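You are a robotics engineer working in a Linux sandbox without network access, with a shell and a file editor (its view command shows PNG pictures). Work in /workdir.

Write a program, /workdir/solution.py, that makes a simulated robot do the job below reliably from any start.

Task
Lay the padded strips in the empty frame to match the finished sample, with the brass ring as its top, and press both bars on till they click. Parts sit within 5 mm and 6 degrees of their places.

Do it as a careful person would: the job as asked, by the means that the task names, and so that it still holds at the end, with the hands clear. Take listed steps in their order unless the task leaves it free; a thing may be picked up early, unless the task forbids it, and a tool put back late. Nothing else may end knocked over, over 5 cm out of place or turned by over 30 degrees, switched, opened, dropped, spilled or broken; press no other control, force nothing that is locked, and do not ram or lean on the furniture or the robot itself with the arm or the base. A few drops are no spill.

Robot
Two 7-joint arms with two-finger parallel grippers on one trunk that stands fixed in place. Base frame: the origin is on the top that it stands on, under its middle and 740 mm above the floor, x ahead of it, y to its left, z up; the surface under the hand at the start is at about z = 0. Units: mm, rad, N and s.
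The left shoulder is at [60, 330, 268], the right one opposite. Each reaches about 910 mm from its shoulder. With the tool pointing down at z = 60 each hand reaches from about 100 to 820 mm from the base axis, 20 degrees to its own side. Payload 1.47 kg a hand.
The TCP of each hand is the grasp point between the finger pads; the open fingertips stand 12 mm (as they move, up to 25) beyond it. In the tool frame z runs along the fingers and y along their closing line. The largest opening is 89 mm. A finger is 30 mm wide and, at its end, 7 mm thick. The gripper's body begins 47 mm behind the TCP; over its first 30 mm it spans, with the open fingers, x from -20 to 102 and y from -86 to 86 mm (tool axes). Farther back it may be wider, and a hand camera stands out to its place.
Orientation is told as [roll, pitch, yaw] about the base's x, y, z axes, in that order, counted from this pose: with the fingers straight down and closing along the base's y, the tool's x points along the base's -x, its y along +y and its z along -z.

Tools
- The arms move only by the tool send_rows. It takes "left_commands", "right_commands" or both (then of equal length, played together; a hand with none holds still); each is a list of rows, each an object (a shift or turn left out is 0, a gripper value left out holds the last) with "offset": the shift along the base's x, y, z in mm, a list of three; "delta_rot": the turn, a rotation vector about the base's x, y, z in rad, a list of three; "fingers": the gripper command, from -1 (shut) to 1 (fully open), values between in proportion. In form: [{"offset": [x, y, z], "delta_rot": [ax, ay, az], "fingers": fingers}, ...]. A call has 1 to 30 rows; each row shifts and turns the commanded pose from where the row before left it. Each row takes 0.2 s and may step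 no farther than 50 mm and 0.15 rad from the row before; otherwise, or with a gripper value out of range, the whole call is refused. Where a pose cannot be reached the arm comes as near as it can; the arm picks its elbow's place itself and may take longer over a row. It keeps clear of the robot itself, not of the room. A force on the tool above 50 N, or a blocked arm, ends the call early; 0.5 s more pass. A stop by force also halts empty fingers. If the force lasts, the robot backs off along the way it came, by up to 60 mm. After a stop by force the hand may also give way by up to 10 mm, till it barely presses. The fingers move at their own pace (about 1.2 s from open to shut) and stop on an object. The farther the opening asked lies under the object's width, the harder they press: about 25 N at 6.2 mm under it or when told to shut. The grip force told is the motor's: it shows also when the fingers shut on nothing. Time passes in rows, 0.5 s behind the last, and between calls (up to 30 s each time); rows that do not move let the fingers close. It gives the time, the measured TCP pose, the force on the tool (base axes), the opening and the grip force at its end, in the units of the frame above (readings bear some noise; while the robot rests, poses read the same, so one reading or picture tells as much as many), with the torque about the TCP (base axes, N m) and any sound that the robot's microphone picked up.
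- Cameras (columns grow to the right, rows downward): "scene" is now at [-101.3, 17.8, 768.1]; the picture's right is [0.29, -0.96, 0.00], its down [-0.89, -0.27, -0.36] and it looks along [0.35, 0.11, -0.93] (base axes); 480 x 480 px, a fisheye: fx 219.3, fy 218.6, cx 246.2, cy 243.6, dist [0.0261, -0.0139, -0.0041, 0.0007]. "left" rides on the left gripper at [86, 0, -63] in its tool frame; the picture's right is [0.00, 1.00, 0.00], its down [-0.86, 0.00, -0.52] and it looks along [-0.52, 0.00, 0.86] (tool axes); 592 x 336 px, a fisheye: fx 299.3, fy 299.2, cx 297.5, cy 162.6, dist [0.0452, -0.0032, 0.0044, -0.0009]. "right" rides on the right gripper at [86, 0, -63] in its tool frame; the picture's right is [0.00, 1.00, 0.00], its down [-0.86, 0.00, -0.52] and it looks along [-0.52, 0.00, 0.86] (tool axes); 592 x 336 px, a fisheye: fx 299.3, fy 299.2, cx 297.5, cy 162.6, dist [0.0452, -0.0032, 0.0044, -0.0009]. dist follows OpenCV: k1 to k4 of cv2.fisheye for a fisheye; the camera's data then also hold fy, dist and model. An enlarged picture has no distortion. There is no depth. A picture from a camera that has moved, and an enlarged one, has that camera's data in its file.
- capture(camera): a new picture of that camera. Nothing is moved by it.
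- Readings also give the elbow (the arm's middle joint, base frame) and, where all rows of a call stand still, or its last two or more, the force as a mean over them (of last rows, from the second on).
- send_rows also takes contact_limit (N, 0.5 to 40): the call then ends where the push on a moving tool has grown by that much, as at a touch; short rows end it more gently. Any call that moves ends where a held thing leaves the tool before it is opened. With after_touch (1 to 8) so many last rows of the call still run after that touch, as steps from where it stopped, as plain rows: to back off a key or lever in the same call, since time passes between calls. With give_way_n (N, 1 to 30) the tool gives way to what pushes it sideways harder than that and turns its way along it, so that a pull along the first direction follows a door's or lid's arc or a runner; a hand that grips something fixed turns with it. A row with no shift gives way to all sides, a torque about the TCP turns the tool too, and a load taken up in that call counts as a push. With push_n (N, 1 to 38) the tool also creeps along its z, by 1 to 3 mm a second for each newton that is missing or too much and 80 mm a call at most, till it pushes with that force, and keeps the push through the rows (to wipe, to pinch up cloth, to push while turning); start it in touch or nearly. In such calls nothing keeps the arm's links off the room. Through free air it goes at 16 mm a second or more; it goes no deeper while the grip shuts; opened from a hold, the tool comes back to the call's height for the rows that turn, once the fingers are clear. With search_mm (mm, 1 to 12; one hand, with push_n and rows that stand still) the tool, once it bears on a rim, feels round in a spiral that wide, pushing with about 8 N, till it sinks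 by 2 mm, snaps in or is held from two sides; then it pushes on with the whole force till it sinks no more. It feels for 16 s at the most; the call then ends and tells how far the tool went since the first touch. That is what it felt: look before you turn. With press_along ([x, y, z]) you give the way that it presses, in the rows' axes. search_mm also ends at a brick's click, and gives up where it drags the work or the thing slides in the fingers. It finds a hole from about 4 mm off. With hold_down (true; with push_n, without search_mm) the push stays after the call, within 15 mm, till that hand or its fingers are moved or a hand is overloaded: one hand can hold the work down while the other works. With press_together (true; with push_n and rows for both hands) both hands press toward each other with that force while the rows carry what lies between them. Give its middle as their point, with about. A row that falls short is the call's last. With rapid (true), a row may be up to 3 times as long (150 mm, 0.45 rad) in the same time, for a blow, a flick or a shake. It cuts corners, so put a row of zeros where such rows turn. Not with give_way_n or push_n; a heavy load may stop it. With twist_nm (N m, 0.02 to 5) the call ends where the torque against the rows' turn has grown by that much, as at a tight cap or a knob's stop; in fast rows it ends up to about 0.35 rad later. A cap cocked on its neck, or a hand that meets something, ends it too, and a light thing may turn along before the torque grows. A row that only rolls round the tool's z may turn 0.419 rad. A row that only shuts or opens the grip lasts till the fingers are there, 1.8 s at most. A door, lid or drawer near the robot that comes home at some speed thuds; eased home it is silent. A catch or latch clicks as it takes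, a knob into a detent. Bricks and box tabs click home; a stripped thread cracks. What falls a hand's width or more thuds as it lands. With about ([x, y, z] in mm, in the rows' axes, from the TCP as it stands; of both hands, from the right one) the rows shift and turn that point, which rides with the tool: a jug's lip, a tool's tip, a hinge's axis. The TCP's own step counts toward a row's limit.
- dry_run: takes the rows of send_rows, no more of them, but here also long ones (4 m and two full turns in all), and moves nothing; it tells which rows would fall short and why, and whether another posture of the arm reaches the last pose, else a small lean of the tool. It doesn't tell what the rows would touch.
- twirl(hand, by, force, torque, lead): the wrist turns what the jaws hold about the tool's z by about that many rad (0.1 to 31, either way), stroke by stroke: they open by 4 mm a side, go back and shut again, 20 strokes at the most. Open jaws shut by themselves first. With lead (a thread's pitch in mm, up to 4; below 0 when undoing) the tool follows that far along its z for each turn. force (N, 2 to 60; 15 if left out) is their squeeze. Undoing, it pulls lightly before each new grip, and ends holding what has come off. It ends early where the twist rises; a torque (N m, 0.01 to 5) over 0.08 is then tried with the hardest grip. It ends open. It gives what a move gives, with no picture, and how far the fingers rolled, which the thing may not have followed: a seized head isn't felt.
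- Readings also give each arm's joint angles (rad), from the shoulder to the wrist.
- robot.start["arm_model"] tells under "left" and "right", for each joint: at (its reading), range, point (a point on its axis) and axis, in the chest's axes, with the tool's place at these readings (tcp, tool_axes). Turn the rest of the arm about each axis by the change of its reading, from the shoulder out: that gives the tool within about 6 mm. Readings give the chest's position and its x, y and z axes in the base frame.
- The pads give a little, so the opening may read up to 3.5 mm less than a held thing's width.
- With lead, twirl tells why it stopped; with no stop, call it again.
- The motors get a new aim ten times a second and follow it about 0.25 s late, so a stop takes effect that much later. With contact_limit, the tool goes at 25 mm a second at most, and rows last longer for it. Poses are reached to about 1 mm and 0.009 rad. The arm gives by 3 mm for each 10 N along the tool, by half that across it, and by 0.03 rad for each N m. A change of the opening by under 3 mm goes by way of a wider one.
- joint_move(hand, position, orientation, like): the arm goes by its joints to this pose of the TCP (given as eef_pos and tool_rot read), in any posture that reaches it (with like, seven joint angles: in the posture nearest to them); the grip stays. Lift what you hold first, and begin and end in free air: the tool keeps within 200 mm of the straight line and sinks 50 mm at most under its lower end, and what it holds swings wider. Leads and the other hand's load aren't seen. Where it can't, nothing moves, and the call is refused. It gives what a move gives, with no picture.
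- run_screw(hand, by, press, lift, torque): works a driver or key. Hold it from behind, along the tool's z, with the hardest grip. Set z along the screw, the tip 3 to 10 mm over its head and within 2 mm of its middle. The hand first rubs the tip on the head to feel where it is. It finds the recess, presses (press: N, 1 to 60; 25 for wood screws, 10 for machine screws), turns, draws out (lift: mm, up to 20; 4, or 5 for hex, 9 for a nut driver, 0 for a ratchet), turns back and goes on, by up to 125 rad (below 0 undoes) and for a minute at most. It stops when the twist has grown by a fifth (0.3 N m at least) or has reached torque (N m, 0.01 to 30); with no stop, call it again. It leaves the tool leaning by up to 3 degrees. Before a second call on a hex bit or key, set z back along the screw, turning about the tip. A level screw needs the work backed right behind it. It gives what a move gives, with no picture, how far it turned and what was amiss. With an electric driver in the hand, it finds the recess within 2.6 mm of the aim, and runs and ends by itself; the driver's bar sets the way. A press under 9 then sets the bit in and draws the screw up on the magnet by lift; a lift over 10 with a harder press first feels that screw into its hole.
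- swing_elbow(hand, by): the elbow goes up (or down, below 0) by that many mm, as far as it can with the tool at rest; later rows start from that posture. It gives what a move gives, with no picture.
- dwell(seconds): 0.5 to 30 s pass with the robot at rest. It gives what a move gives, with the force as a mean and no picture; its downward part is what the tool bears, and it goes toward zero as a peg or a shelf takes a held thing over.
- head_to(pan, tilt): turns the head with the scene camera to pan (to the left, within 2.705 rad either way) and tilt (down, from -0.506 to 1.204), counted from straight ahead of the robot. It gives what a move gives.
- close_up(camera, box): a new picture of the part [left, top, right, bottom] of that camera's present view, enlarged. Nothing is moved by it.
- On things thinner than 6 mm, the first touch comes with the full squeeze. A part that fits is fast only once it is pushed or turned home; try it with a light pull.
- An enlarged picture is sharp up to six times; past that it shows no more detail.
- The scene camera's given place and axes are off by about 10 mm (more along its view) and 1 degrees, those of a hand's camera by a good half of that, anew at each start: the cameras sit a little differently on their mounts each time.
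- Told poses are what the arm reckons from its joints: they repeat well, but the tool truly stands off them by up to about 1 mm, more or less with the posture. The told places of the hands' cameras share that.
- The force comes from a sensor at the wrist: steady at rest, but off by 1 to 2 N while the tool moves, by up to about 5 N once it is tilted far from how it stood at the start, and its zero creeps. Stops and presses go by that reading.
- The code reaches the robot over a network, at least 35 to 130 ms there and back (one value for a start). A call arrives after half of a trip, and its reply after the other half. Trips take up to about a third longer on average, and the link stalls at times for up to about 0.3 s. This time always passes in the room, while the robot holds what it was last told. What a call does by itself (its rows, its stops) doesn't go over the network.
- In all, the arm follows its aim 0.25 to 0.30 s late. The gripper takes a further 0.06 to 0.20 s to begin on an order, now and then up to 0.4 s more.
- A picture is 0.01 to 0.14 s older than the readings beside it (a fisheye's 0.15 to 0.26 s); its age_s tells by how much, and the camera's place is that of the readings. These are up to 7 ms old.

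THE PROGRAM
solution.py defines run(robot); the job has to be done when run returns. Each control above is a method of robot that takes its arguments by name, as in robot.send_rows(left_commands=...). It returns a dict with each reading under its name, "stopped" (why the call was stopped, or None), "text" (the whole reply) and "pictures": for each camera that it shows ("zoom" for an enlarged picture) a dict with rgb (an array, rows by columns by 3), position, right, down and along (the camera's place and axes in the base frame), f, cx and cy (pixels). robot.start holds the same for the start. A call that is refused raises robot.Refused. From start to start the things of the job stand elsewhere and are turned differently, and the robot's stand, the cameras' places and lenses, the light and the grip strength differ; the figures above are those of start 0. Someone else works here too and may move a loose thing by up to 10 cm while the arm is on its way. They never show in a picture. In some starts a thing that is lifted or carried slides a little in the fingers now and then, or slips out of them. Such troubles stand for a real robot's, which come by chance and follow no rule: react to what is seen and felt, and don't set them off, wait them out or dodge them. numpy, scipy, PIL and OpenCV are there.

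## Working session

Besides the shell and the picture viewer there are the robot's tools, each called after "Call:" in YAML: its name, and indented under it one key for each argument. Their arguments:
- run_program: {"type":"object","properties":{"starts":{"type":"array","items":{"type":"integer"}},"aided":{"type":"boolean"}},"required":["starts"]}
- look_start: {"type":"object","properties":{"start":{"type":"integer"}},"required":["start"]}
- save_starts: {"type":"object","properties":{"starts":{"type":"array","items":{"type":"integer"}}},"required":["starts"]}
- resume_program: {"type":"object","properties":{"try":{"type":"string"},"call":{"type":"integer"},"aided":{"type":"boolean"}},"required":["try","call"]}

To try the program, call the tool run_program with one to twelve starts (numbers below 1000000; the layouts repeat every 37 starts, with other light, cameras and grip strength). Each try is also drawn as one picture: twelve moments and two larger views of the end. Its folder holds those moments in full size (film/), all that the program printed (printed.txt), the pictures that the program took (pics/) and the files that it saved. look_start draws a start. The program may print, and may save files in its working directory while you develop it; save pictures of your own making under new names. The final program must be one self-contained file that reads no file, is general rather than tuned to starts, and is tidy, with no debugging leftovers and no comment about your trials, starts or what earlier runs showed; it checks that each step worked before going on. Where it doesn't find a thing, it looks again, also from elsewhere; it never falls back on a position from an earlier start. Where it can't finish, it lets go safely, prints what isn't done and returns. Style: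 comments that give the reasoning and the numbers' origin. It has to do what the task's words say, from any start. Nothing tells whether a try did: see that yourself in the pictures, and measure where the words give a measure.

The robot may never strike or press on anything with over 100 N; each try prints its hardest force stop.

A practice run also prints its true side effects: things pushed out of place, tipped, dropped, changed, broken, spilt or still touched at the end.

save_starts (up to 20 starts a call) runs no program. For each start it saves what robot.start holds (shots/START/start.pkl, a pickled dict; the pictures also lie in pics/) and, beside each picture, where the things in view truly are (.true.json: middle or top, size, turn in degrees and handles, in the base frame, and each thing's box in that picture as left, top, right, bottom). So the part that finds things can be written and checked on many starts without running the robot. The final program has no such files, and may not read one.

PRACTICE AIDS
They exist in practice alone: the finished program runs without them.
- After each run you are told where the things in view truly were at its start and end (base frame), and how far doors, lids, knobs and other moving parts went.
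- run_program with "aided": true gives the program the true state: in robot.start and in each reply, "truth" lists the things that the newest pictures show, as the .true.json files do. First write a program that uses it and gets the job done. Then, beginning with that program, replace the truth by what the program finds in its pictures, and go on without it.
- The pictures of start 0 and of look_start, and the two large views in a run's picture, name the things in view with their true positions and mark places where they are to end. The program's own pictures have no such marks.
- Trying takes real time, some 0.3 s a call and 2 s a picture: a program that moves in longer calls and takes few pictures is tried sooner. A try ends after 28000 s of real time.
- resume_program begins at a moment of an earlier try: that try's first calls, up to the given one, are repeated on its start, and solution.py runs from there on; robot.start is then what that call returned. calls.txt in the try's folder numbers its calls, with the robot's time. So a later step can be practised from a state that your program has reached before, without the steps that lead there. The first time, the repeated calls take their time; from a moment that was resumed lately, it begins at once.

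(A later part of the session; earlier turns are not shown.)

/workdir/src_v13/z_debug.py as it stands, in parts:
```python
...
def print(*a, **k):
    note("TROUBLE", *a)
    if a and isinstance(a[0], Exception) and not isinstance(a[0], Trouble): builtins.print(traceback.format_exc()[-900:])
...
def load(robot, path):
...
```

View /workdir/v/b.png

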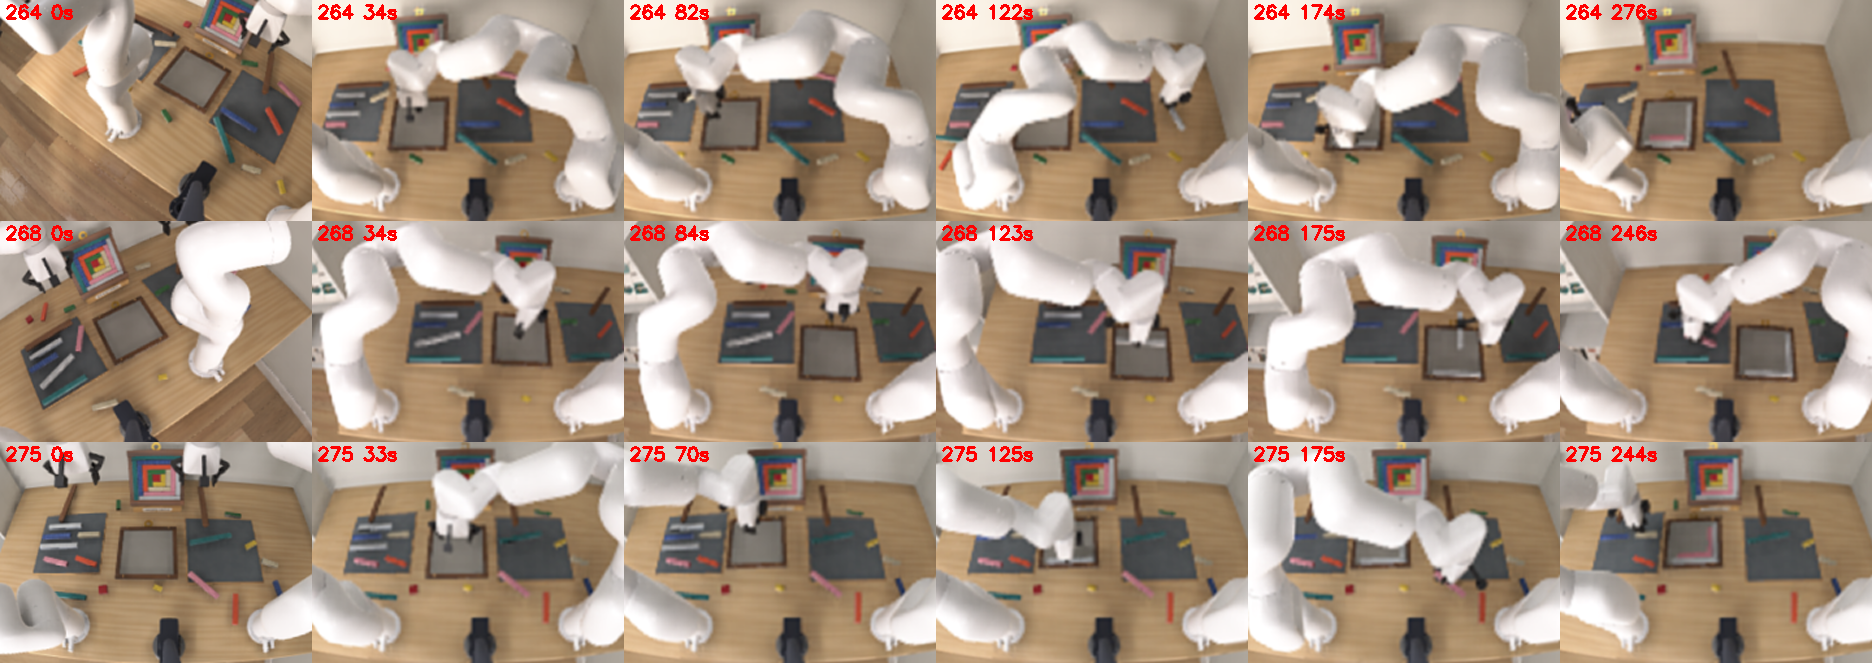

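View /workdir/runs/056_start273/film.png

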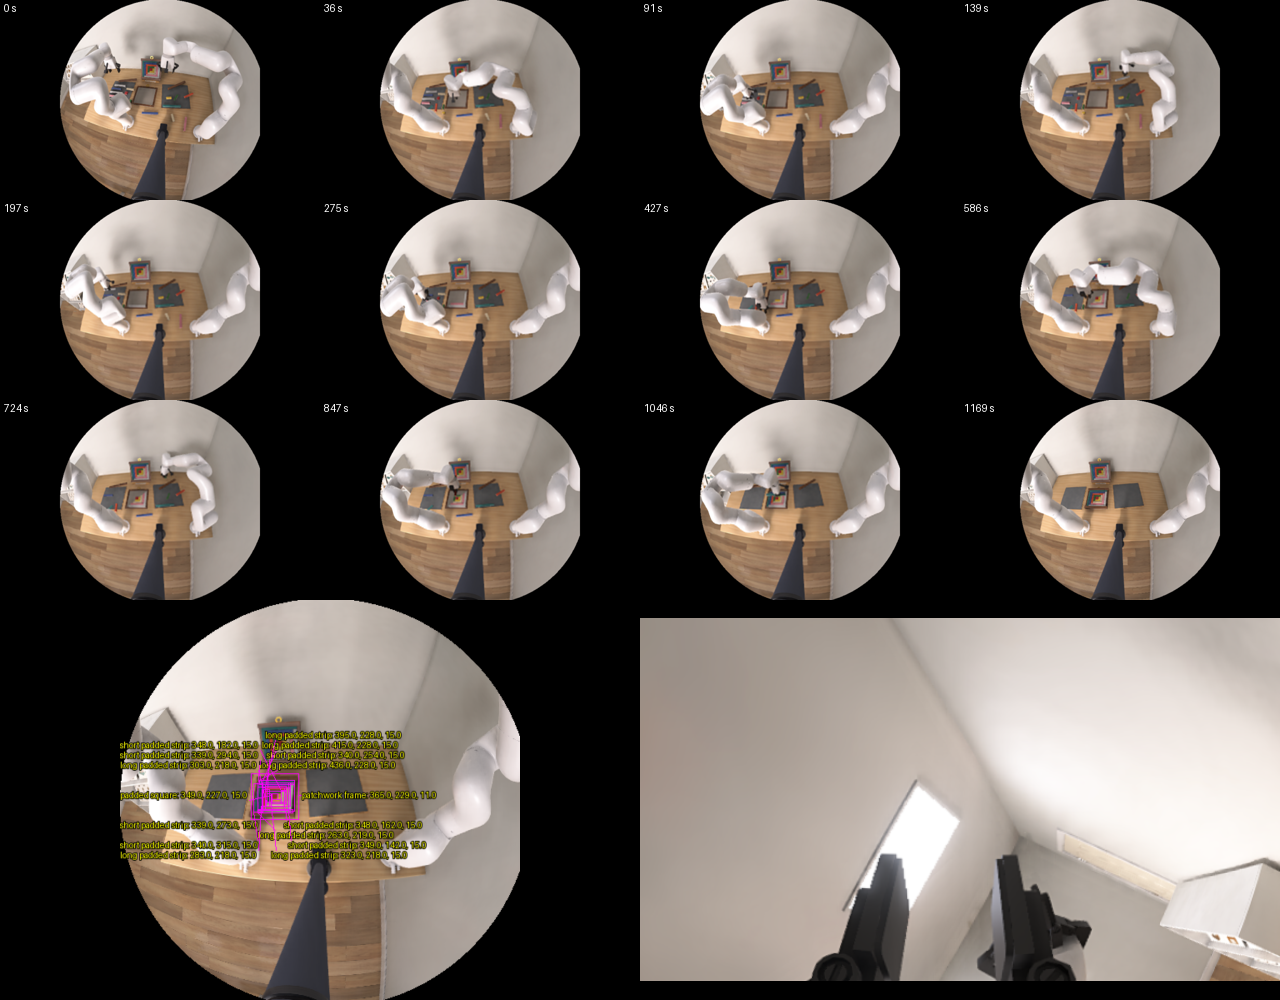

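```bash
cd /workdir && python3 - <<'EOF'
import glob,json,numpy as np
calls={int(l.split()[0]):l.split()[1] for l in open('runs/056_start273/calls.txt')}
for f in sorted(glob.glob('runs/056_start273/pics/*_right.json')):
    d=json.load(open(f)); n=int(f.split('/')[-1][:3])
    print(f.split('/')[-1],np.round(d['position']),np.round(d['along'],2))
EOF
cat sheet.py; awk '$2>520 && $2<760 {printf "%s:%s:%s ", $1,$2,substr($4,1,1)}' runs/056_start273/calls.txt
```

```text
000_right.json [376.  33. 336.] [ 0.52  0.   -0.86]
015_right.json [335. 136. 278.] [-0.03  0.52 -0.85]
018_right.json [433. 208. 214.] [-0.49  0.16 -0.86]
022_right.json [422. 320. 278.] [-0.32 -0.4  -0.86]
025_right.json [310. 306. 213.] [ 0.26 -0.45 -0.86]
029_right.json [248. 194. 278.] [ 0.49  0.18 -0.85]
104_right.json [513. -29. 233.] [ 0.52  0.   -0.86]
110_right.json [ 660. -126.  149.] [-0.2   0.48 -0.85]
120_right.json [350. 113. 175.] [ 0.01  0.52 -0.86]
123_right.json [350.   3. 175.] [ 0.    0.52 -0.86]
127_right.json [500. 111. 175.] [ 0.    0.52 -0.86]
403_right.json [262. 440. 178.] [-0.   -0.51 -0.86]
407_right.json [338. 364. 149.] [-0.52 -0.01 -0.86]
411_right.json [299. 263. 233.] [-0.21  0.47 -0.86]
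419_right.json [260. 214. 313.] [-0.01  0.52 -0.85]
423_right.json [342. 364. 146.] [-0.52 -0.02 -0.86]
444_right.json [334. 368. 150.] [-0.51 -0.03 -0.86]
448_right.json [369. 274. 233.] [-0.52 -0.03 -0.85]
457_right.json [154. 260. 233.] [ 0.51  0.04 -0.86]
462_right.json [167. 356. 146.] [ 0.52  0.03 -0.86]
466_right.json [221. 434. 178.] [ 0.22 -0.46 -0.86]
474_right.json [267. 256. 177.] [-0.38  0.35 -0.86]
478_right.json [335. 368. 146.] [-0.51 -0.04 -0.86]
481_right.json [350. 415. 178.] [-0.17 -0.48 -0.86]
498_right.json [ 524. -107.  233.] [-0.    0.52 -0.85]
501_right.json [653. -80. 149.] [-0.2   0.48 -0.86]
505_right.json [660.  16. 178.] [-0.48 -0.19 -0.86]
522_right.json [ 656. -167.  178.] [-0.36  0.36 -0.86]
526_right.json [ 578. -120.  149.] [ 0.36  0.37 -0.86]
537_right.json [469. 229. 175.] [-0.52  0.   -0.86]
551_right.json [ 347. -144.  178.] [ 0.19  0.49 -0.85]
555_right.json [ 452. -110.  149.] [-0.48  0.19 -0.86]
564_right.json [350. 348. 175.] [ 0.   -0.52 -0.86]
567_right.json [200. 348. 175.] [ 0.   -0.52 -0.86]
570_right.json [352. 119. 175.] [ 0.   -0.52 -0.86]
684_right.json [265. 156. 178.] [-0.51 -0.06 -0.86]
688_right.json [188.  50. 148.] [-0.06  0.52 -0.85]
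695_right.json [350. 113. 174.] [ 0.    0.52 -0.85]
709_right.json [363. -30. 177.] [-0.52 -0.06 -0.85]
713_right.json [258.  55. 149.] [ 0.06 -0.51 -0.86]
721_right.json [232. 229. 174.] [ 0.52  0.01 -0.85]
829_right.json [588. -27. 178.] [-0.43 -0.28 -0.86]
833_right.json [ 604. -188.  146.] [-0.32  0.42 -0.85]
840_right.json [348. 111. 174.] [ 0.01  0.52 -0.86]
import sys,glob,os,cv2,numpy as np
run=sys.argv[1]; a,b=int(sys.argv[2]),int(sys.argv[3]); cols=int(sys.argv[4]) if len(sys.argv)>4 else 3
ims=[]
for f in sorted(glob.glob(f'runs/{run}/pics/*.png'),key=lambda f:int(os.path.basename(f).split('_')[0])):
    n=int(os.path.basename(f).split('_')[0])
    if a<=n<=b:
        im=cv2.imread(f)
        if im.shape[:2]!=(336,592):
            s=min(336/im.shape[0],592/im.shape[1]); im=cv2.resize(im,None,fx=s,fy=s,interpolation=cv2.INTER_AREA)
            im=np.pad(im,((0,336-im.shape[0]),(0,592-im.shape[1]),(0,0)))
        cv2.putText(im,os.path.basename(f)[:-4],(5,20),0,0.7,(0,255,255),2); ims.append(im)
ims+=[ims[0]*0]*(-len(ims)%cols)
cv2.imwrite('v/a.png',np.vstack([np.hstack(ims[i:i+cols]) for i in range(0,len(ims),cols)]))
print(len(ims))
362:520.1:j 363:521.7:s 364:522.7:d 365:522.8:c 366:526.0:j 367:527.1:d 368:527.1:c 369:530.5:j 370:531.8:s 371:534.8:s 372:535.6:s 373:538.7:s 374:541.5:j 375:542.6:d 376:542.6:c 377:545.5:j 378:546.9:s 379:548.0:d 380:548.0:c 381:550.8:j 382:553.6:j 383:556.3:j 384:558.2:j 385:559.5:s 386:562.5:s 387:563.4:s 388:564.8:s 389:566.0:s 390:568.9:s 391:570.4:j 392:571.5:d 393:571.5:c 394:574.6:j 395:577.0:j 396:579.9:j 397:581.7:j 398:582.5:s 399:583.6:d 400:583.6:c 401:586.3:j 402:587.3:d 403:587.4:c 404:590.2:j 405:591.6:s 406:594.6:s 407:595.4:s 408:598.5:s 409:602.4:j 410:604.4:j 411:605.5:d 412:605.5:c 413:608.1:j 414:610.8:j 415:612.2:s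 416:613.2:d 417:613.3:c 418:616.5:j 419:617.5:d 420:617.6:c 421:621.8:j 422:623.3:s 423:626.4:s 424:627.2:s 425:630.3:s 426:632.3:j 427:633.5:d 428:633.6:c 429:635.7:j 430:637.1:s 431:638.1:d 432:638.2:c 433:641.4:j 434:642.4:d 435:642.5:c 436:645.8:j 437:647.3:s 438:650.3:s 439:651.1:s 440:652.5:s 441:654.4:s 442:659.0:j 443:661.1:j 444:663.7:s 445:666.5:s 446:667.5:s 447:669.3:s 448:671.0:s 449:672.8:j 450:673.8:d 451:673.9:c 452:676.2:s 453:677.3:d 454:677.3:c 455:680.4:j 456:682.0:j 457:683.1:d 458:683.2:c 459:686.6:j 460:688.4:j 461:689.8:s 462:692.8:s 463:694.2:s 464:695.8:s 465:698.3:j 466:700.2:j 467:702.8:s 468:705.7:s 469:707.2:s 470:709.2:s 471:710.8:s 472:712.9:j 473:713.9:d 474:714.0:c 475:717.1:j 476:718.3:s 477:719.3:d 478:719.4:c 479:721.3:s 480:724.3:s 481:725.1:s 482:725.9:s 483:727.3:s 484:728.9:s 485:730.4:j 486:732.6:j 487:733.7:d 488:733.7:c 489:735.3:s 490:736.9:s 491:738.1:s 492:738.9:s 493:739.7:s 494:740.5:s 495:741.7:s 496:742.7:s 497:744.1:s 498:746.8:s 499:748.0:s 500:751.0:j 501:752.0:d 502:752.1:c 503:755.0:j 504:756.6:s 505:757.7:d 506:757.7:c 507:759.4:s 
```

Call:
run_program:
  starts: [276,277,278,279,280,281,282,283,284,285,286,287]

```text
start 276: the program ran to its end; ended at 981 s after 688 calls; force stops 0; side effects: none; picture: runs/057_start276/film.png
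truly, at the start (base frame, mm): patchwork frame middle [367.0, -170.0, 11.0], turned -90.0 degrees; long padded strip middle [247.0, 206.0, 17.0], turned 92.0 degrees; short padded strip middle [433.0, 124.0, 17.0], turned 164.0 degrees; short padded strip middle [161.0, 145.0, 9.0], turned 172.0 degrees; short padded strip middle [139.0, -74.0, 9.0], turned 65.0 degrees; long padded strip middle [323.0, 242.0, 17.0], turned 91.0 degrees; short padded strip middle [142.0, 95.0, 9.0], turned 13.0 degrees; short padded strip middle [389.0, 182.0, 17.0], turned -90.0 degrees; long padded strip middle [437.0, -45.0, 10.0], turned -178.0 degrees; short padded strip middle [597.0, 95.0, 9.0], turned -121.0 degrees; padded square middle [436.0, 188.0, 17.0], turned -8.0 degrees; short padded strip middle [245.0, -418.0, 17.0], turned -90.0 degrees; long padded strip middle [186.0, -232.0, 9.0], turned 179.0 degrees; long padded strip middle [237.0, -661.0, 9.0], turned 22.0 degrees; short padded strip middle [293.0, -552.0, 17.0], turned -90.0 degrees; long padded strip middle [617.0, -369.0, 9.0], turned 113.0 degrees
truly, at the end (base frame, mm): patchwork frame middle [366.0, -172.0, 11.0], turned -90.0 degrees; long padded strip middle [436.0, -171.0, 15.0], turned 90.0 degrees; short padded strip middle [349.0, -198.0, 15.0], turned -180.0 degrees; short padded strip middle [351.0, -239.0, 15.0], turned -180.0 degrees; short padded strip middle [340.0, -127.0, 15.0], turned 0.0 degrees; long padded strip middle [264.0, -183.0, 15.0], turned 90.0 degrees; short padded strip middle [340.0, -147.0, 15.0], turned 0.0 degrees; short padded strip middle [340.0, -107.0, 15.0], turned -180.0 degrees; long padded strip middle [303.0, -183.0, 15.0], turned 91.0 degrees;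 short padded strip middle [350.0, -258.0, 15.0], turned -180.0 degrees; padded square middle [350.0, -173.0, 15.0], turned 0.0 degrees; short padded strip middle [339.0, -86.0, 15.0], turned -179.0 degrees; long padded strip middle [323.0, -183.0, 15.0], turned -89.0 degrees; long padded strip middle [416.0, -172.0, 15.0], turned 90.0 degrees; short padded strip middle [350.0, -219.0, 15.0], turned 0.0 degrees; long padded strip middle [283.0, -183.0, 15.0], turned 90.0 degrees
the fingers shut to 18.0 mm on the cream piece of 92 mm
All strips are laid and both bars are on.

start 277: the program ran to its end; ended at 1218 s after 836 calls; force stops 0; side effects: none; picture: runs/057_start277/film.png
truly, at the start (base frame, mm): patchwork frame middle [361.0, -265.0, 11.0], turned -88.0 degrees; long padded strip middle [296.0, 106.0, 17.0], turned -93.0 degrees; short padded strip middle [297.0, -113.0, 17.0], turned 65.0 degrees; short padded strip middle [592.0, 28.0, 9.0], turned -55.0 degrees; short padded strip middle [587.0, -108.0, 9.0], turned -168.0 degrees; long padded strip middle [236.0, -32.0, 17.0], turned -98.0 degrees; short padded strip middle [125.0, -142.0, 9.0], turned -31.0 degrees; short padded strip middle [371.0, 164.0, 17.0], turned -95.0 degrees; long padded strip middle [158.0, 20.0, 9.0], turned -129.0 degrees; short padded strip middle [437.0, 52.0, 17.0], turned -90.0 degrees; padded square middle [369.0, -24.0, 17.0], turned -57.0 degrees; short padded strip middle [191.0, -547.0, 15.0], turned 145.0 degrees; long padded strip middle [395.0, -686.0, 17.0], turned -42.0 degrees; long padded strip middle [178.0, -331.0, 9.0], turned -76.0 degrees; short padded strip middle [135.0, -653.0, 9.0], turned -30.0 degrees;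 long padded strip middle [391.0, -519.0, 17.0], turned -91.0 degrees
truly, at the end (base frame, mm): patchwork frame middle [360.0, -267.0, 11.0], turned -87.0 degrees; long padded strip middle [430.0, -263.0, 15.0], turned -87.0 degrees; short padded strip middle [345.0, -295.0, 15.0], turned 3.0 degrees; short padded strip middle [347.0, -334.0, 15.0], turned 3.0 degrees; short padded strip middle [331.0, -223.0, 15.0], turned -178.0 degrees; long padded strip middle [258.0, -282.0, 15.0], turned -87.0 degrees; short padded strip middle [332.0, -243.0, 15.0], turned 2.0 degrees; short padded strip middle [330.0, -203.0, 15.0], turned 3.0 degrees; long padded strip middle [298.0, -280.0, 15.0], turned 93.0 degrees; short padded strip middle [347.0, -354.0, 15.0], turned -177.0 degrees; padded square middle [343.0, -268.0, 15.0], turned -87.0 degrees; short padded strip middle [331.0, -183.0, 15.0], turned -177.0 degrees; long padded strip middle [318.0, -279.0, 15.0], turned 93.0 degrees; long padded strip middle [410.0, -265.0, 15.0], turned 92.0 degrees; short padded strip middle [345.0, -315.0, 15.0], turned -177.0 degrees; long padded strip middle [278.0, -281.0, 15.0], turned -87.0 degrees
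All strips are laid and both bars are on.

start 278: the program ran to its end; ended at 940 s after 659 calls; force stops 0; side effects: none; picture: runs/057_start278/film.png
truly, at the start (base frame, mm): patchwork frame middle [370.0, -179.0, 11.0], turned -89.0 degrees; long padded strip middle [245.0, 152.0, 17.0], turned -90.0 degrees; short padded strip middle [132.0, -67.0, 9.0], turned 28.0 degrees; short padded strip middle [292.0, 235.0, 17.0], turned 78.0 degrees; short padded strip middle [102.0, -141.0, 9.0], turned 168.0 degrees; long padded strip middle [341.0, 162.0, 17.0], turned -90.0 degrees; short padded strip middle [83.0, 159.0, 9.0], turned 164.0 degrees; short padded strip middle [419.0, 192.0, 17.0], turned -75.0 degrees; long padded strip middle [409.0, 18.0, 17.0], turned -111.0 degrees; short padded strip middle [605.0, 161.0, 9.0], turned -48.0 degrees; padded square middle [49.0, 98.0, 9.0], turned 128.0 degrees; short padded strip middle [195.0, -461.0, 14.0], turned 4.0 degrees; long padded strip middle [160.0, -546.0, 9.0], turned -101.0 degrees; long padded strip middle [591.0, -390.0, 13.0], turned 170.0 degrees; short padded strip middle [330.0, -550.0, 17.0], turned 124.0 degrees; long padded strip middle [320.0, -395.0, 17.0], turned -101.0 degrees
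truly, at the end (base frame, mm): patchwork frame middle [370.0, -180.0, 11.0], turned -89.0 degrees; long padded strip middle [439.0, -178.0, 15.0], turned -89.0 degrees; short padded strip middle [354.0, -208.0, 15.0], turned 1.0 degrees; short padded strip middle [355.0, -247.0, 15.0], turned 1.0 degrees; short padded strip middle [343.0, -135.0, 15.0], turned -179.0 degrees; long padded strip middle [268.0, -193.0, 15.0], turned 91.0 degrees; short padded strip middle [343.0, -156.0, 15.0], turned -179.0 degrees; short padded strip middle [343.0, -115.0, 15.0], turned -179.0 degrees; long padded strip middle [308.0, -192.0, 15.0], turned -89.0 degrees; short padded strip middle [355.0, -267.0, 15.0], turned -179.0 degrees; padded square middle [353.0, -182.0, 15.0], turned 1.0 degrees; short padded strip middle [342.0, -95.0, 15.0], turned -179.0 degrees; long padded strip middle [328.0, -192.0, 15.0], turned -88.0 degrees; long padded strip middle [420.0, -180.0, 15.0], turned -89.0 degrees; short padded strip middle [355.0, -228.0, 15.0], turned -179.0 degrees; long padded strip middle [288.0, -192.0, 15.0], turned -89.0 degrees
the fingers didn't get down beside the white piece of 172 mm
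All strips are laid and both bars are on.

start 279: the program ran to its end; ended at 1380 s after 887 calls; force stops 0; side effects: none; picture: runs/057_start279/film.png
truly, at the start (base frame, mm): patchwork frame middle [395.0, 30.0, 11.0], turned 2.0 degrees; long padded strip middle [219.0, 115.0, 9.0], turned 98.0 degrees; short padded strip middle [293.0, 382.0, 17.0], turned -90.0 degrees; short padded strip middle [429.0, 239.0, 17.0], turned -62.0 degrees; long padded strip middle [341.0, 362.0, 17.0], turned -90.0 degrees; short padded strip middle [432.0, 388.0, 17.0], turned -71.0 degrees; short padded strip middle [389.0, 382.0, 17.0], turned -90.0 degrees; long padded strip middle [208.0, 387.0, 15.0], turned 143.0 degrees; short padded strip middle [581.0, 293.0, 9.0], turned 92.0 degrees; padded square middle [207.0, 292.0, 13.0], turned -114.0 degrees; short padded strip middle [186.0, -177.0, 14.0], turned -133.0 degrees; long padded strip middle [406.0, -291.0, 17.0], turned -30.0 degrees; long padded strip middle [293.0, -208.0, 17.0], turned -90.0 degrees; short padded strip middle [388.0, -373.0, 17.0], turned -163.0 degrees; long padded strip middle [341.0, -188.0, 17.0], turned -90.0 degrees; long padded strip middle [172.0, -330.0, 9.0], turned -98.0 degrees
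truly, at the end (base frame, mm): patchwork frame middle [366.0, 27.0, 11.0], turned 2.0 degrees; long padded strip middle [363.0, 98.0, 15.0], turned -177.0 degrees; short padded strip middle [434.0, 14.0, 15.0], turned -88.0 degrees; short padded strip middle [321.0, -1.0, 15.0], turned -88.0 degrees; long padded strip middle [380.0, -74.0, 15.0], turned -178.0 degrees; short padded strip middle [341.0, -1.0, 15.0], turned -89.0 degrees; short padded strip middle [301.0, -1.0, 15.0], turned -87.0 degrees; long padded strip middle [379.0, -35.0, 15.0], turned 2.0 degrees; short padded strip middle [453.0, 14.0, 15.0], turned 92.0 degrees; padded square middle [368.0, 11.0, 15.0], turned -89.0 degrees; short padded strip middle [281.0, -2.0, 15.0], turned -88.0 degrees; long padded strip middle [379.0, -15.0, 15.0], turned 2.0 degrees; long padded strip middle [365.0, 77.0, 15.0], turned 2.0 degrees; short padded strip middle [414.0, 12.0, 15.0], turned -88.0 degrees; long padded strip middle [380.0, -55.0, 15.0], turned 2.0 degrees; long padded strip middle [366.0, 57.0, 15.0], turned -178.0 degrees
the red piece of 32 mm slipped out of the fingers
the right arm was stopped: stopped (right hand): the held thing left the tool; the commanded pose is now the measured one
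a bar doesn't sit in the fingers as it was taken
a bar doesn't sit in the fingers as it was taken
the left arm was stopped: stopped (left hand): the held thing left the tool; the commanded pose is now the measured one
the left arm was stopped: stopped (left hand): the held thing left the tool; the commanded pose is now the measured one
the fingers didn't get down beside a bar
a bar slipped out of the fingers
the left arm was stopped: stopped (left hand): the held thing left the tool; the commanded pose is now the measured one
Not done: a bar, a bar

start 280: the program ran to its end; ended at 970 s after 707 calls; force stops 0; side effects: none; picture: runs/057_start280/film.png
truly, at the start (base frame, mm): patchwork frame middle [374.0, -265.0, 11.0], turned -93.0 degrees; long padded strip middle [245.0, 52.0, 17.0], turned -90.0 degrees; short padded strip middle [163.0, -309.0, 9.0], turned -23.0 degrees; short padded strip middle [289.0, -19.0, 17.0], turned -88.0 degrees; short padded strip middle [442.0, 3.0, 17.0], turned -110.0 degrees; long padded strip middle [154.0, 30.0, 9.0], turned 63.0 degrees; short padded strip middle [240.0, -90.0, 17.0], turned 98.0 degrees; short padded strip middle [326.0, -39.0, 17.0], turned 91.0 degrees; long padded strip middle [154.0, -147.0, 9.0], turned 129.0 degrees; short padded strip middle [418.0, 150.0, 17.0], turned -70.0 degrees; padded square middle [341.0, 121.0, 17.0], turned 130.0 degrees; short padded strip middle [367.0, -464.0, 17.0], turned -176.0 degrees; long padded strip middle [257.0, -772.0, 9.0], turned -58.0 degrees; long padded strip middle [109.0, -568.0, 9.0], turned -140.0 degrees; short padded strip middle [152.0, -420.0, 9.0], turned 156.0 degrees; long padded strip middle [571.0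, -467.0, 13.0], turned 176.0 degrees
truly, at the end (base frame, mm): patchwork frame middle [373.0, -267.0, 11.0], turned -93.0 degrees; long padded strip middle [444.0, -270.0, 15.0], turned -93.0 degrees; short padded strip middle [356.0, -293.0, 15.0], turned -3.0 degrees; short padded strip middle [355.0, -333.0, 15.0], turned -3.0 degrees; short padded strip middle [350.0, -221.0, 15.0], turned -3.0 degrees; long padded strip middle [271.0, -272.0, 15.0], turned 87.0 degrees; short padded strip middle [349.0, -240.0, 15.0], turned -3.0 degrees; short padded strip middle [352.0, -201.0, 15.0], turned 177.0 degrees; long padded strip middle [311.0, -275.0, 15.0], turned -93.0 degrees; short padded strip middle [353.0, -353.0, 15.0], turned 177.0 degrees; padded square middle [358.0, -267.0, 15.0], turned 87.0 degrees; short padded strip middle [352.0, -180.0, 15.0], turned -3.0 degrees; long padded strip middle [331.0, -276.0, 15.0], turned 87.0 degrees; long padded strip middle [424.0, -270.0, 15.0], turned -93.0 degrees; short padded strip middle [355.0, -313.0, 15.0], turned -3.0 degrees; long padded strip middle [291.0, -274.0, 15.0], turned 87.0 degrees
the right arm was stopped: stopped (right hand): the held thing left the tool; the commanded pose is now the measured one
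the teal piece of 192 mm isn't where it seemed to be
All strips are laid and both bars are on.

start 281: the program ran to its end; ended at 923 s after 643 calls; force stops 0; side effects: none; picture: runs/057_start281/film.png
truly, at the start (base frame, mm): patchwork frame middle [359.0, -170.0, 11.0], turned -87.0 degrees; long padded strip middle [245.0, 152.0, 17.0], turned -90.0 degrees; short padded strip middle [314.0, 74.0, 17.0], turned 66.0 degrees; short padded strip middle [321.0, 169.0, 17.0], turned -120.0 degrees; short padded strip middle [140.0, -73.0, 9.0], turned -40.0 degrees; long padded strip middle [139.0, 127.0, 9.0], turned 44.0 degrees; short padded strip middle [300.0, 3.0, 17.0], turned -25.0 degrees; short padded strip middle [389.0, 182.0, 17.0], turned -90.0 degrees; long padded strip middle [559.0, 26.0, 9.0], turned -116.0 degrees; short padded strip middle [437.0, 152.0, 17.0], turned -90.0 degrees; padded square middle [654.0, 81.0, 9.0], turned -62.0 degrees; short padded strip middle [165.0, -433.0, 15.0], turned 3.0 degrees; long padded strip middle [263.0, -365.0, 17.0], turned 32.0 degrees; long padded strip middle [360.0, -604.0, 17.0], turned 76.0 degrees; short padded strip middle [370.0, -334.0, 17.0], turned 2.0 degrees; long padded strip middle [167.0, -205.0, 9.0], turned 86.0 degrees
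truly, at the end (base frame, mm): patchwork frame middle [359.0, -172.0, 11.0], turned -87.0 degrees; long padded strip middle [429.0, -168.0, 15.0], turned -86.0 degrees; short padded strip middle [344.0, -200.0, 15.0], turned 3.0 degrees; short padded strip middle [346.0, -239.0, 15.0], turned -177.0 degrees; short padded strip middle [330.0, -129.0, 15.0], turned 3.0 degrees; long padded strip middle [257.0, -188.0, 15.0], turned 93.0 degrees; short padded strip middle [330.0, -148.0, 15.0], turned 3.0 degrees; short padded strip middle [329.0, -108.0, 15.0], turned -176.0 degrees; long padded strip middle [297.0, -186.0, 15.0], turned -87.0 degrees; short padded strip middle [348.0, -259.0, 15.0], turned -177.0 degrees; padded square middle [342.0, -174.0, 15.0], turned 4.0 degrees; short padded strip middle [328.0, -87.0, 15.0], turned 4.0 degrees; long padded strip middle [317.0, -185.0, 15.0], turned 93.0 degrees; long padded strip middle [409.0, -169.0, 15.0], turned 93.0 degrees; short padded strip middle [345.0, -220.0, 15.0], turned 3.0 degrees; long padded strip middle [277.0, -187.0, 15.0], turned 93.0 degrees
All strips are laid and both bars are on.

start 282: the program ran to its end; ended at 1318 s after 882 calls; force stops 0; side effects: none; picture: runs/057_start282/film.png
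truly, at the start (base frame, mm): patchwork frame middle [369.0, 244.0, 11.0], turned -94.0 degrees; long padded strip middle [246.0, 569.0, 17.0], turned -90.0 degrees; short padded strip middle [152.0, 309.0, 9.0], turned -174.0 degrees; short padded strip middle [193.0, 651.0, 9.0], turned 80.0 degrees; short padded strip middle [105.0, 234.0, 9.0], turned 7.0 degrees; long padded strip middle [307.0, 685.0, 17.0], turned -90.0 degrees; short padded strip middle [160.0, 109.0, 9.0], turned 30.0 degrees; short padded strip middle [140.0, 488.0, 9.0], turned 124.0 degrees; long padded strip middle [370.0, 477.0, 17.0], turned -108.0 degrees; short padded strip middle [522.0, 568.0, 14.0], turned -99.0 degrees; padded square middle [438.0, 673.0, 17.0], turned 88.0 degrees; short padded strip middle [104.0, -83.0, 9.0], turned 89.0 degrees; long padded strip middle [285.0, -269.0, 9.0], turned 160.0 degrees; long padded strip middle [387.0, -75.0, 17.0], turned 91.0 degrees; short padded strip middle [539.0, -115.0, 10.0], turned 70.0 degrees; long padded strip middle [306.0, 34.0, 17.0], turned -55.0 degrees
truly, at the end (base frame, mm): patchwork frame middle [367.0, 240.0, 11.0], turned -93.0 degrees; long padded strip middle [437.0, 236.0, 15.0], turned -94.0 degrees; short padded strip middle [347.0, 175.0, 15.0], turned -3.0 degrees; short padded strip middle [344.0, 287.0, 15.0], turned 176.0 degrees; long padded strip middle [265.0, 236.0, 15.0], turned -94.0 degrees; short padded strip middle [342.0, 266.0, 15.0], turned -4.0 degrees; short padded strip middle [345.0, 307.0, 15.0], turned -4.0 degrees; long padded strip middle [304.0, 233.0, 15.0], turned -94.0 degrees; short padded strip middle [346.0, 155.0, 15.0], turned 176.0 degrees; padded square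 middle [350.0, 240.0, 15.0], turned -3.0 degrees; short padded strip middle [347.0, 327.0, 15.0], turned 176.0 degrees; long padded strip middle [324.0, 231.0, 15.0], turned -93.0 degrees; long padded strip middle [417.0, 237.0, 15.0], turned 86.0 degrees; short padded strip middle [348.0, 194.0, 15.0], turned 177.0 degrees; long padded strip middle [285.0, 235.0, 15.0], turned -94.0 degrees; long padded strip middle [396.0, 238.0, 15.0], turned 86.0 degrees
the left arm was stopped: stopped (left hand): the held thing left the tool; the commanded pose is now the measured one
the views of the white piece of 152 mm don't agree
what was taken for the white piece of 152 mm is 177 mm long
the views of the white piece of 152 mm don't agree
the views of the white piece of 152 mm don't agree
what was taken for the white piece of 152 mm is the cream piece of 92 mm
the white piece of 152 mm is nowhere to be seen
what was taken for the white piece of 152 mm is 175 mm long
the white piece of 152 mm is nowhere to be seen
the fingers shut to 5.2 mm on the white piece of 152 mm
the fingers shut to 17.9 mm on the cream piece of 72 mm
All strips are laid and both bars are on.

start 283: the program ran to its end; ended at 908 s after 652 calls; force stops 0; side effects: none; picture: runs/057_start283/film.png
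truly, at the start (base frame, mm): patchwork frame middle [378.0, 123.0, 11.0], turned -88.0 degrees; long padded strip middle [245.0, 452.0, 17.0], turned -90.0 degrees; short padded strip middle [71.0, 225.0, 9.0], turned 133.0 degrees; short padded strip middle [113.0, 461.0, 9.0], turned 86.0 degrees; short padded strip middle [293.0, 319.0, 17.0], turned 106.0 degrees; long padded strip middle [341.0, 462.0, 17.0], turned -90.0 degrees; short padded strip middle [387.0, 308.0, 17.0], turned 78.0 degrees; short padded strip middle [389.0, 482.0, 17.0], turned -90.0 degrees; long padded strip middle [152.0, 160.0, 9.0], turned 49.0 degrees; short padded strip middle [574.0, 409.0, 9.0], turned 85.0 degrees; padded square middle [440.0, 503.0, 17.0], turned -93.0 degrees; short padded strip middle [199.0, -42.0, 9.0], turned 98.0 degrees; long padded strip middle [148.0, -92.0, 9.0], turned -88.0 degrees; long padded strip middle [293.0, -108.0, 17.0], turned -90.0 degrees; short padded strip middle [206.0, -274.0, 14.0], turned 3.0 degrees; long padded strip middle [341.0, -88.0, 17.0], turned -90.0 degrees
truly, at the end (base frame, mm): patchwork frame middle [376.0, 122.0, 11.0], turned -88.0 degrees; long padded strip middle [446.0, 125.0, 15.0], turned -88.0 degrees; short padded strip middle [363.0, 55.0, 15.0], turned 2.0 degrees; short padded strip middle [349.0, 167.0, 15.0], turned 1.0 degrees; long padded strip middle [275.0, 109.0, 15.0], turned -88.0 degrees; short padded strip middle [350.0, 147.0, 15.0], turned 1.0 degrees; short padded strip middle [349.0, 187.0, 15.0], turned -178.0 degrees; long padded strip middle [314.0, 110.0, 15.0], turned -89.0 degrees; short padded strip middle [363.0, 35.0, 15.0], turned 2.0 degrees; padded square middle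 [361.0, 121.0, 15.0], turned -89.0 degrees; short padded strip middle [348.0, 208.0, 15.0], turned -178.0 degrees; long padded strip middle [334.0, 110.0, 15.0], turned -89.0 degrees; long padded strip middle [427.0, 123.0, 15.0], turned -88.0 degrees; short padded strip middle [361.0, 75.0, 15.0], turned 2.0 degrees; long padded strip middle [295.0, 109.0, 15.0], turned -89.0 degrees; long padded strip middle [406.0, 123.0, 15.0], turned 92.0 degrees
All strips are laid and both bars are on.

start 284: the program ran to its end; ended at 1024 s after 707 calls; force stops 0; side effects: none; picture: runs/057_start284/film.png
truly, at the start (base frame, mm): patchwork frame middle [316.0, 180.0, 11.0], turned -90.0 degrees; long padded strip middle [195.0, 502.0, 17.0], turned -90.0 degrees; short padded strip middle [337.0, 531.0, 17.0], turned 2.0 degrees; short padded strip middle [243.0, 532.0, 17.0], turned -90.0 degrees; short padded strip middle [382.0, 358.0, 17.0], turned 103.0 degrees; long padded strip middle [72.0, 508.0, 9.0], turned -89.0 degrees; short padded strip middle [149.0, 275.0, 9.0], turned 12.0 degrees; short padded strip middle [395.0, 518.0, 17.0], turned -84.0 degrees; long padded strip middle [97.0, 205.0, 9.0], turned 8.0 degrees; short padded strip middle [568.0, 439.0, 9.0], turned 91.0 degrees; padded square middle [288.0, 465.0, 17.0], turned 118.0 degrees; short padded strip middle [91.0, 54.0, 9.0], turned 106.0 degrees; long padded strip middle [280.0, -7.0, 17.0], turned 3.0 degrees; long padded strip middle [192.0, -102.0, 17.0], turned 178.0 degrees; short padded strip middle [286.0, -165.0, 17.0], turned 20.0 degrees; long padded strip middle [351.0, -237.0, 17.0], turned 8.0 degrees
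truly, at the end (base frame, mm): patchwork frame middle [315.0, 180.0, 11.0], turned -90.0 degrees; long padded strip middle [386.0, 181.0, 15.0], turned -90.0 degrees; short padded strip middle [299.0, 113.0, 15.0], turned -180.0 degrees; short padded strip middle [289.0, 225.0, 15.0], turned 0.0 degrees; long padded strip middle [213.0, 169.0, 15.0], turned -90.0 degrees; short padded strip middle [289.0, 205.0, 15.0], turned 0.0 degrees; short padded strip middle [289.0, 245.0, 15.0], turned -180.0 degrees; long padded strip middle [252.0, 169.0, 15.0], turned 90.0 degrees; short padded strip middle [299.0, 93.0, 15.0], turned 0.0 degrees; padded square middle [299.0, 179.0, 15.0], turned 90.0 degrees; short padded strip middle [289.0, 266.0, 15.0], turned 0.0 degrees; long padded strip middle [273.0, 169.0, 15.0], turned 91.0 degrees; long padded strip middle [365.0, 179.0, 15.0], turned -90.0 degrees; short padded strip middle [299.0, 132.0, 15.0], turned 0.0 degrees; long padded strip middle [233.0, 169.0, 15.0], turned 90.0 degrees; long padded strip middle [345.0, 179.0, 15.0], turned -90.0 degrees
the views of the white piece of 152 mm don't agree
the orange piece of 112 mm met something above the table
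the orange piece of 112 mm met something above the table
All strips are laid and both bars are on.

start 285: the program ran to its end; ended at 949 s after 655 calls; force stops 0; side effects: none; picture: runs/057_start285/film.png
truly, at the start (base frame, mm): patchwork frame middle [367.0, 130.0, 11.0], turned -90.0 degrees; long padded strip middle [211.0, 471.0, 9.0], turned 98.0 degrees; short padded strip middle [328.0, 347.0, 17.0], turned 83.0 degrees; short padded strip middle [184.0, 227.0, 9.0], turned -129.0 degrees; long padded strip middle [372.0, 475.0, 17.0], turned -91.0 degrees; short padded strip middle [196.0, 93.0, 9.0], turned -149.0 degrees; short padded strip middle [447.0, 568.0, 17.0], turned 112.0 degrees; long padded strip middle [447.0, 471.0, 17.0], turned 177.0 degrees; short padded strip middle [655.0, 364.0, 9.0], turned 68.0 degrees; padded square middle [513.0, 281.0, 16.0], turned 73.0 degrees; short padded strip middle [273.0, -91.0, 17.0], turned 96.0 degrees; long padded strip middle [133.0, -167.0, 9.0], turned -172.0 degrees; long padded strip middle [530.0, -158.0, 15.0], turned -74.0 degrees; short padded strip middle [323.0, -381.0, 9.0], turned 119.0 degrees; long padded strip middle [345.0, -95.0, 17.0], turned -87.0 degrees; long padded strip middle [140.0, -23.0, 9.0], turned -119.0 degrees
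truly, at the end (base frame, mm): patchwork frame middle [396.0, 134.0, 11.0], turned -90.0 degrees; long padded strip middle [466.0, 135.0, 15.0], turned 90.0 degrees; short padded strip middle [380.0, 67.0, 15.0], turned 0.0 degrees; short padded strip middle [369.0, 179.0, 15.0], turned -180.0 degrees; long padded strip middle [294.0, 123.0, 15.0], turned -90.0 degrees; short padded strip middle [369.0, 159.0, 15.0], turned 180.0 degrees; short padded strip middle [369.0, 199.0, 15.0], turned 0.0 degrees; long padded strip middle [333.0, 123.0, 15.0], turned 90.0 degrees; short padded strip middle [380.0, 48.0, 15.0], turned 0.0 degrees; padded square middle [380.0, 132.0, 15.0], turned -180.0 degrees; short padded strip middle [370.0, 220.0, 15.0], turned -179.0 degrees; long padded strip middle [353.0, 124.0, 15.0], turned -90.0 degrees; long padded strip middle [446.0, 134.0, 15.0], turned -90.0 degrees; short padded strip middle [380.0, 87.0, 15.0], turned -180.0 degrees; long padded strip middle [314.0, 123.0, 15.0], turned -90.0 degrees; long padded strip middle [425.0, 134.0, 15.0], turned -90.0 degrees
All strips are laid and both bars are on.

start 286: the program ran to its end; ended at 966 s after 655 calls; force stops 0; side effects: none; picture: runs/057_start286/film.png
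truly, at the start (base frame, mm): patchwork frame middle [378.0, -277.0, 11.0], turned -94.0 degrees; long padded strip middle [245.0, 52.0, 17.0], turned -90.0 degrees; short padded strip middle [124.0, 67.0, 9.0], turned -55.0 degrees; short padded strip middle [293.0, 82.0, 17.0], turned -90.0 degrees; short padded strip middle [592.0, -116.0, 9.0], turned -165.0 degrees; long padded strip middle [349.0, 157.0, 17.0], turned 88.0 degrees; short padded strip middle [181.0, -314.0, 9.0], turned 11.0 degrees; short padded strip middle [389.0, 82.0, 17.0], turned -90.0 degrees; long padded strip middle [460.0, 114.0, 17.0], turned -85.0 degrees; short padded strip middle [97.0, -129.0, 9.0], turned 23.0 degrees; padded square middle [465.0, -76.0, 17.0], turned 1.0 degrees; short padded strip middle [175.0, -559.0, 14.0], turned 163.0 degrees; long padded strip middle [268.0, -688.0, 17.0], turned 57.0 degrees; long padded strip middle [293.0, -508.0, 17.0], turned -90.0 degrees; short padded strip middle [150.0, -661.0, 9.0], turned -91.0 degrees; long padded strip middle [424.0, -574.0, 17.0], turned 89.0 degrees
truly, at the end (base frame, mm): patchwork frame middle [377.0, -277.0, 11.0], turned -94.0 degrees; long padded strip middle [447.0, -282.0, 15.0], turned -94.0 degrees; short padded strip middle [357.0, -343.0, 15.0], turned 176.0 degrees; short padded strip middle [354.0, -231.0, 15.0], turned 176.0 degrees; long padded strip middle [274.0, -281.0, 15.0], turned 86.0 degrees; short padded strip middle [353.0, -251.0, 15.0], turned -4.0 degrees; short padded strip middle [355.0, -211.0, 15.0], turned 176.0 degrees; long padded strip middle [314.0, -284.0, 15.0], turned -94.0 degrees; short padded strip middle [355.0, -363.0, 15.0], turned -4.0 degrees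; padded square middle [360.0, -277.0, 15.0], turned -4.0 degrees; short padded strip middle [357.0, -190.0, 15.0], turned 176.0 degrees; long padded strip middle [334.0, -285.0, 15.0], turned 86.0 degrees; long padded strip middle [427.0, -281.0, 15.0], turned -94.0 degrees; short padded strip middle [358.0, -324.0, 15.0], turned -4.0 degrees; long padded strip middle [294.0, -283.0, 15.0], turned -94.0 degrees; long padded strip middle [407.0, -280.0, 15.0], turned -94.0 degrees
All strips are laid and both bars are on.

start 287: the program ran to its end; ended at 1019 s after 699 calls; force stops 0; side effects: none; picture: runs/057_start287/film.png
truly, at the start (base frame, mm): patchwork frame middle [366.0, -170.0, 11.0], turned -90.0 degrees; long padded strip middle [245.0, 152.0, 17.0], turned -90.0 degrees; short padded strip middle [426.0, 200.0, 17.0], turned 175.0 degrees; short padded strip middle [341.0, 252.0, 17.0], turned -174.0 degrees; short padded strip middle [299.0, 4.0, 17.0], turned 69.0 degrees; long padded strip middle [68.0, 141.0, 9.0], turned -126.0 degrees; short padded strip middle [170.0, 58.0, 9.0], turned 22.0 degrees; short padded strip middle [402.0, 110.0, 17.0], turned 144.0 degrees; long padded strip middle [411.0, 4.0, 17.0], turned 96.0 degrees; short padded strip middle [616.0, 129.0, 9.0], turned -54.0 degrees; padded square middle [582.0, -18.0, 9.0], turned -100.0 degrees; short padded strip middle [138.0, -153.0, 9.0], turned 58.0 degrees; long padded strip middle [182.0, -633.0, 9.0], turned -45.0 degrees; long padded strip middle [164.0, -357.0, 9.0], turned 67.0 degrees; short padded strip middle [301.0, -547.0, 17.0], turned -93.0 degrees; long padded strip middle [315.0, -368.0, 17.0], turned -149.0 degrees
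truly, at the end (base frame, mm): patchwork frame middle [336.0, -168.0, 11.0], turned -90.0 degrees; long padded strip middle [407.0, -168.0, 15.0], turned -90.0 degrees; short padded strip middle [320.0, -235.0, 15.0], turned -180.0 degrees; short padded strip middle [309.0, -123.0, 15.0], turned 0.0 degrees; long padded strip middle [234.0, -180.0, 15.0], turned -90.0 degrees; short padded strip middle [310.0, -143.0, 15.0], turned 0.0 degrees; short padded strip middle [310.0, -103.0, 15.0], turned -180.0 degrees; long padded strip middle [274.0, -179.0, 15.0], turned 90.0 degrees; short padded strip middle [320.0, -255.0, 15.0], turned -180.0 degrees; padded square middle [320.0, -169.0, 15.0], turned 0.0 degrees; short padded strip middle [310.0, -83.0, 15.0], turned 0.0 degrees; long padded strip middle [294.0, -180.0, 15.0], turned 90.0 degrees; long padded strip middle [386.0, -169.0, 15.0], turned -90.0 degrees; short padded strip middle [320.0, -215.0, 15.0], turned 1.0 degrees; long padded strip middle [254.0, -179.0, 15.0], turned -90.0 degrees; long padded strip middle [366.0, -169.0, 15.0], turned -90.0 degrees
All strips are laid and both bars are on.
```

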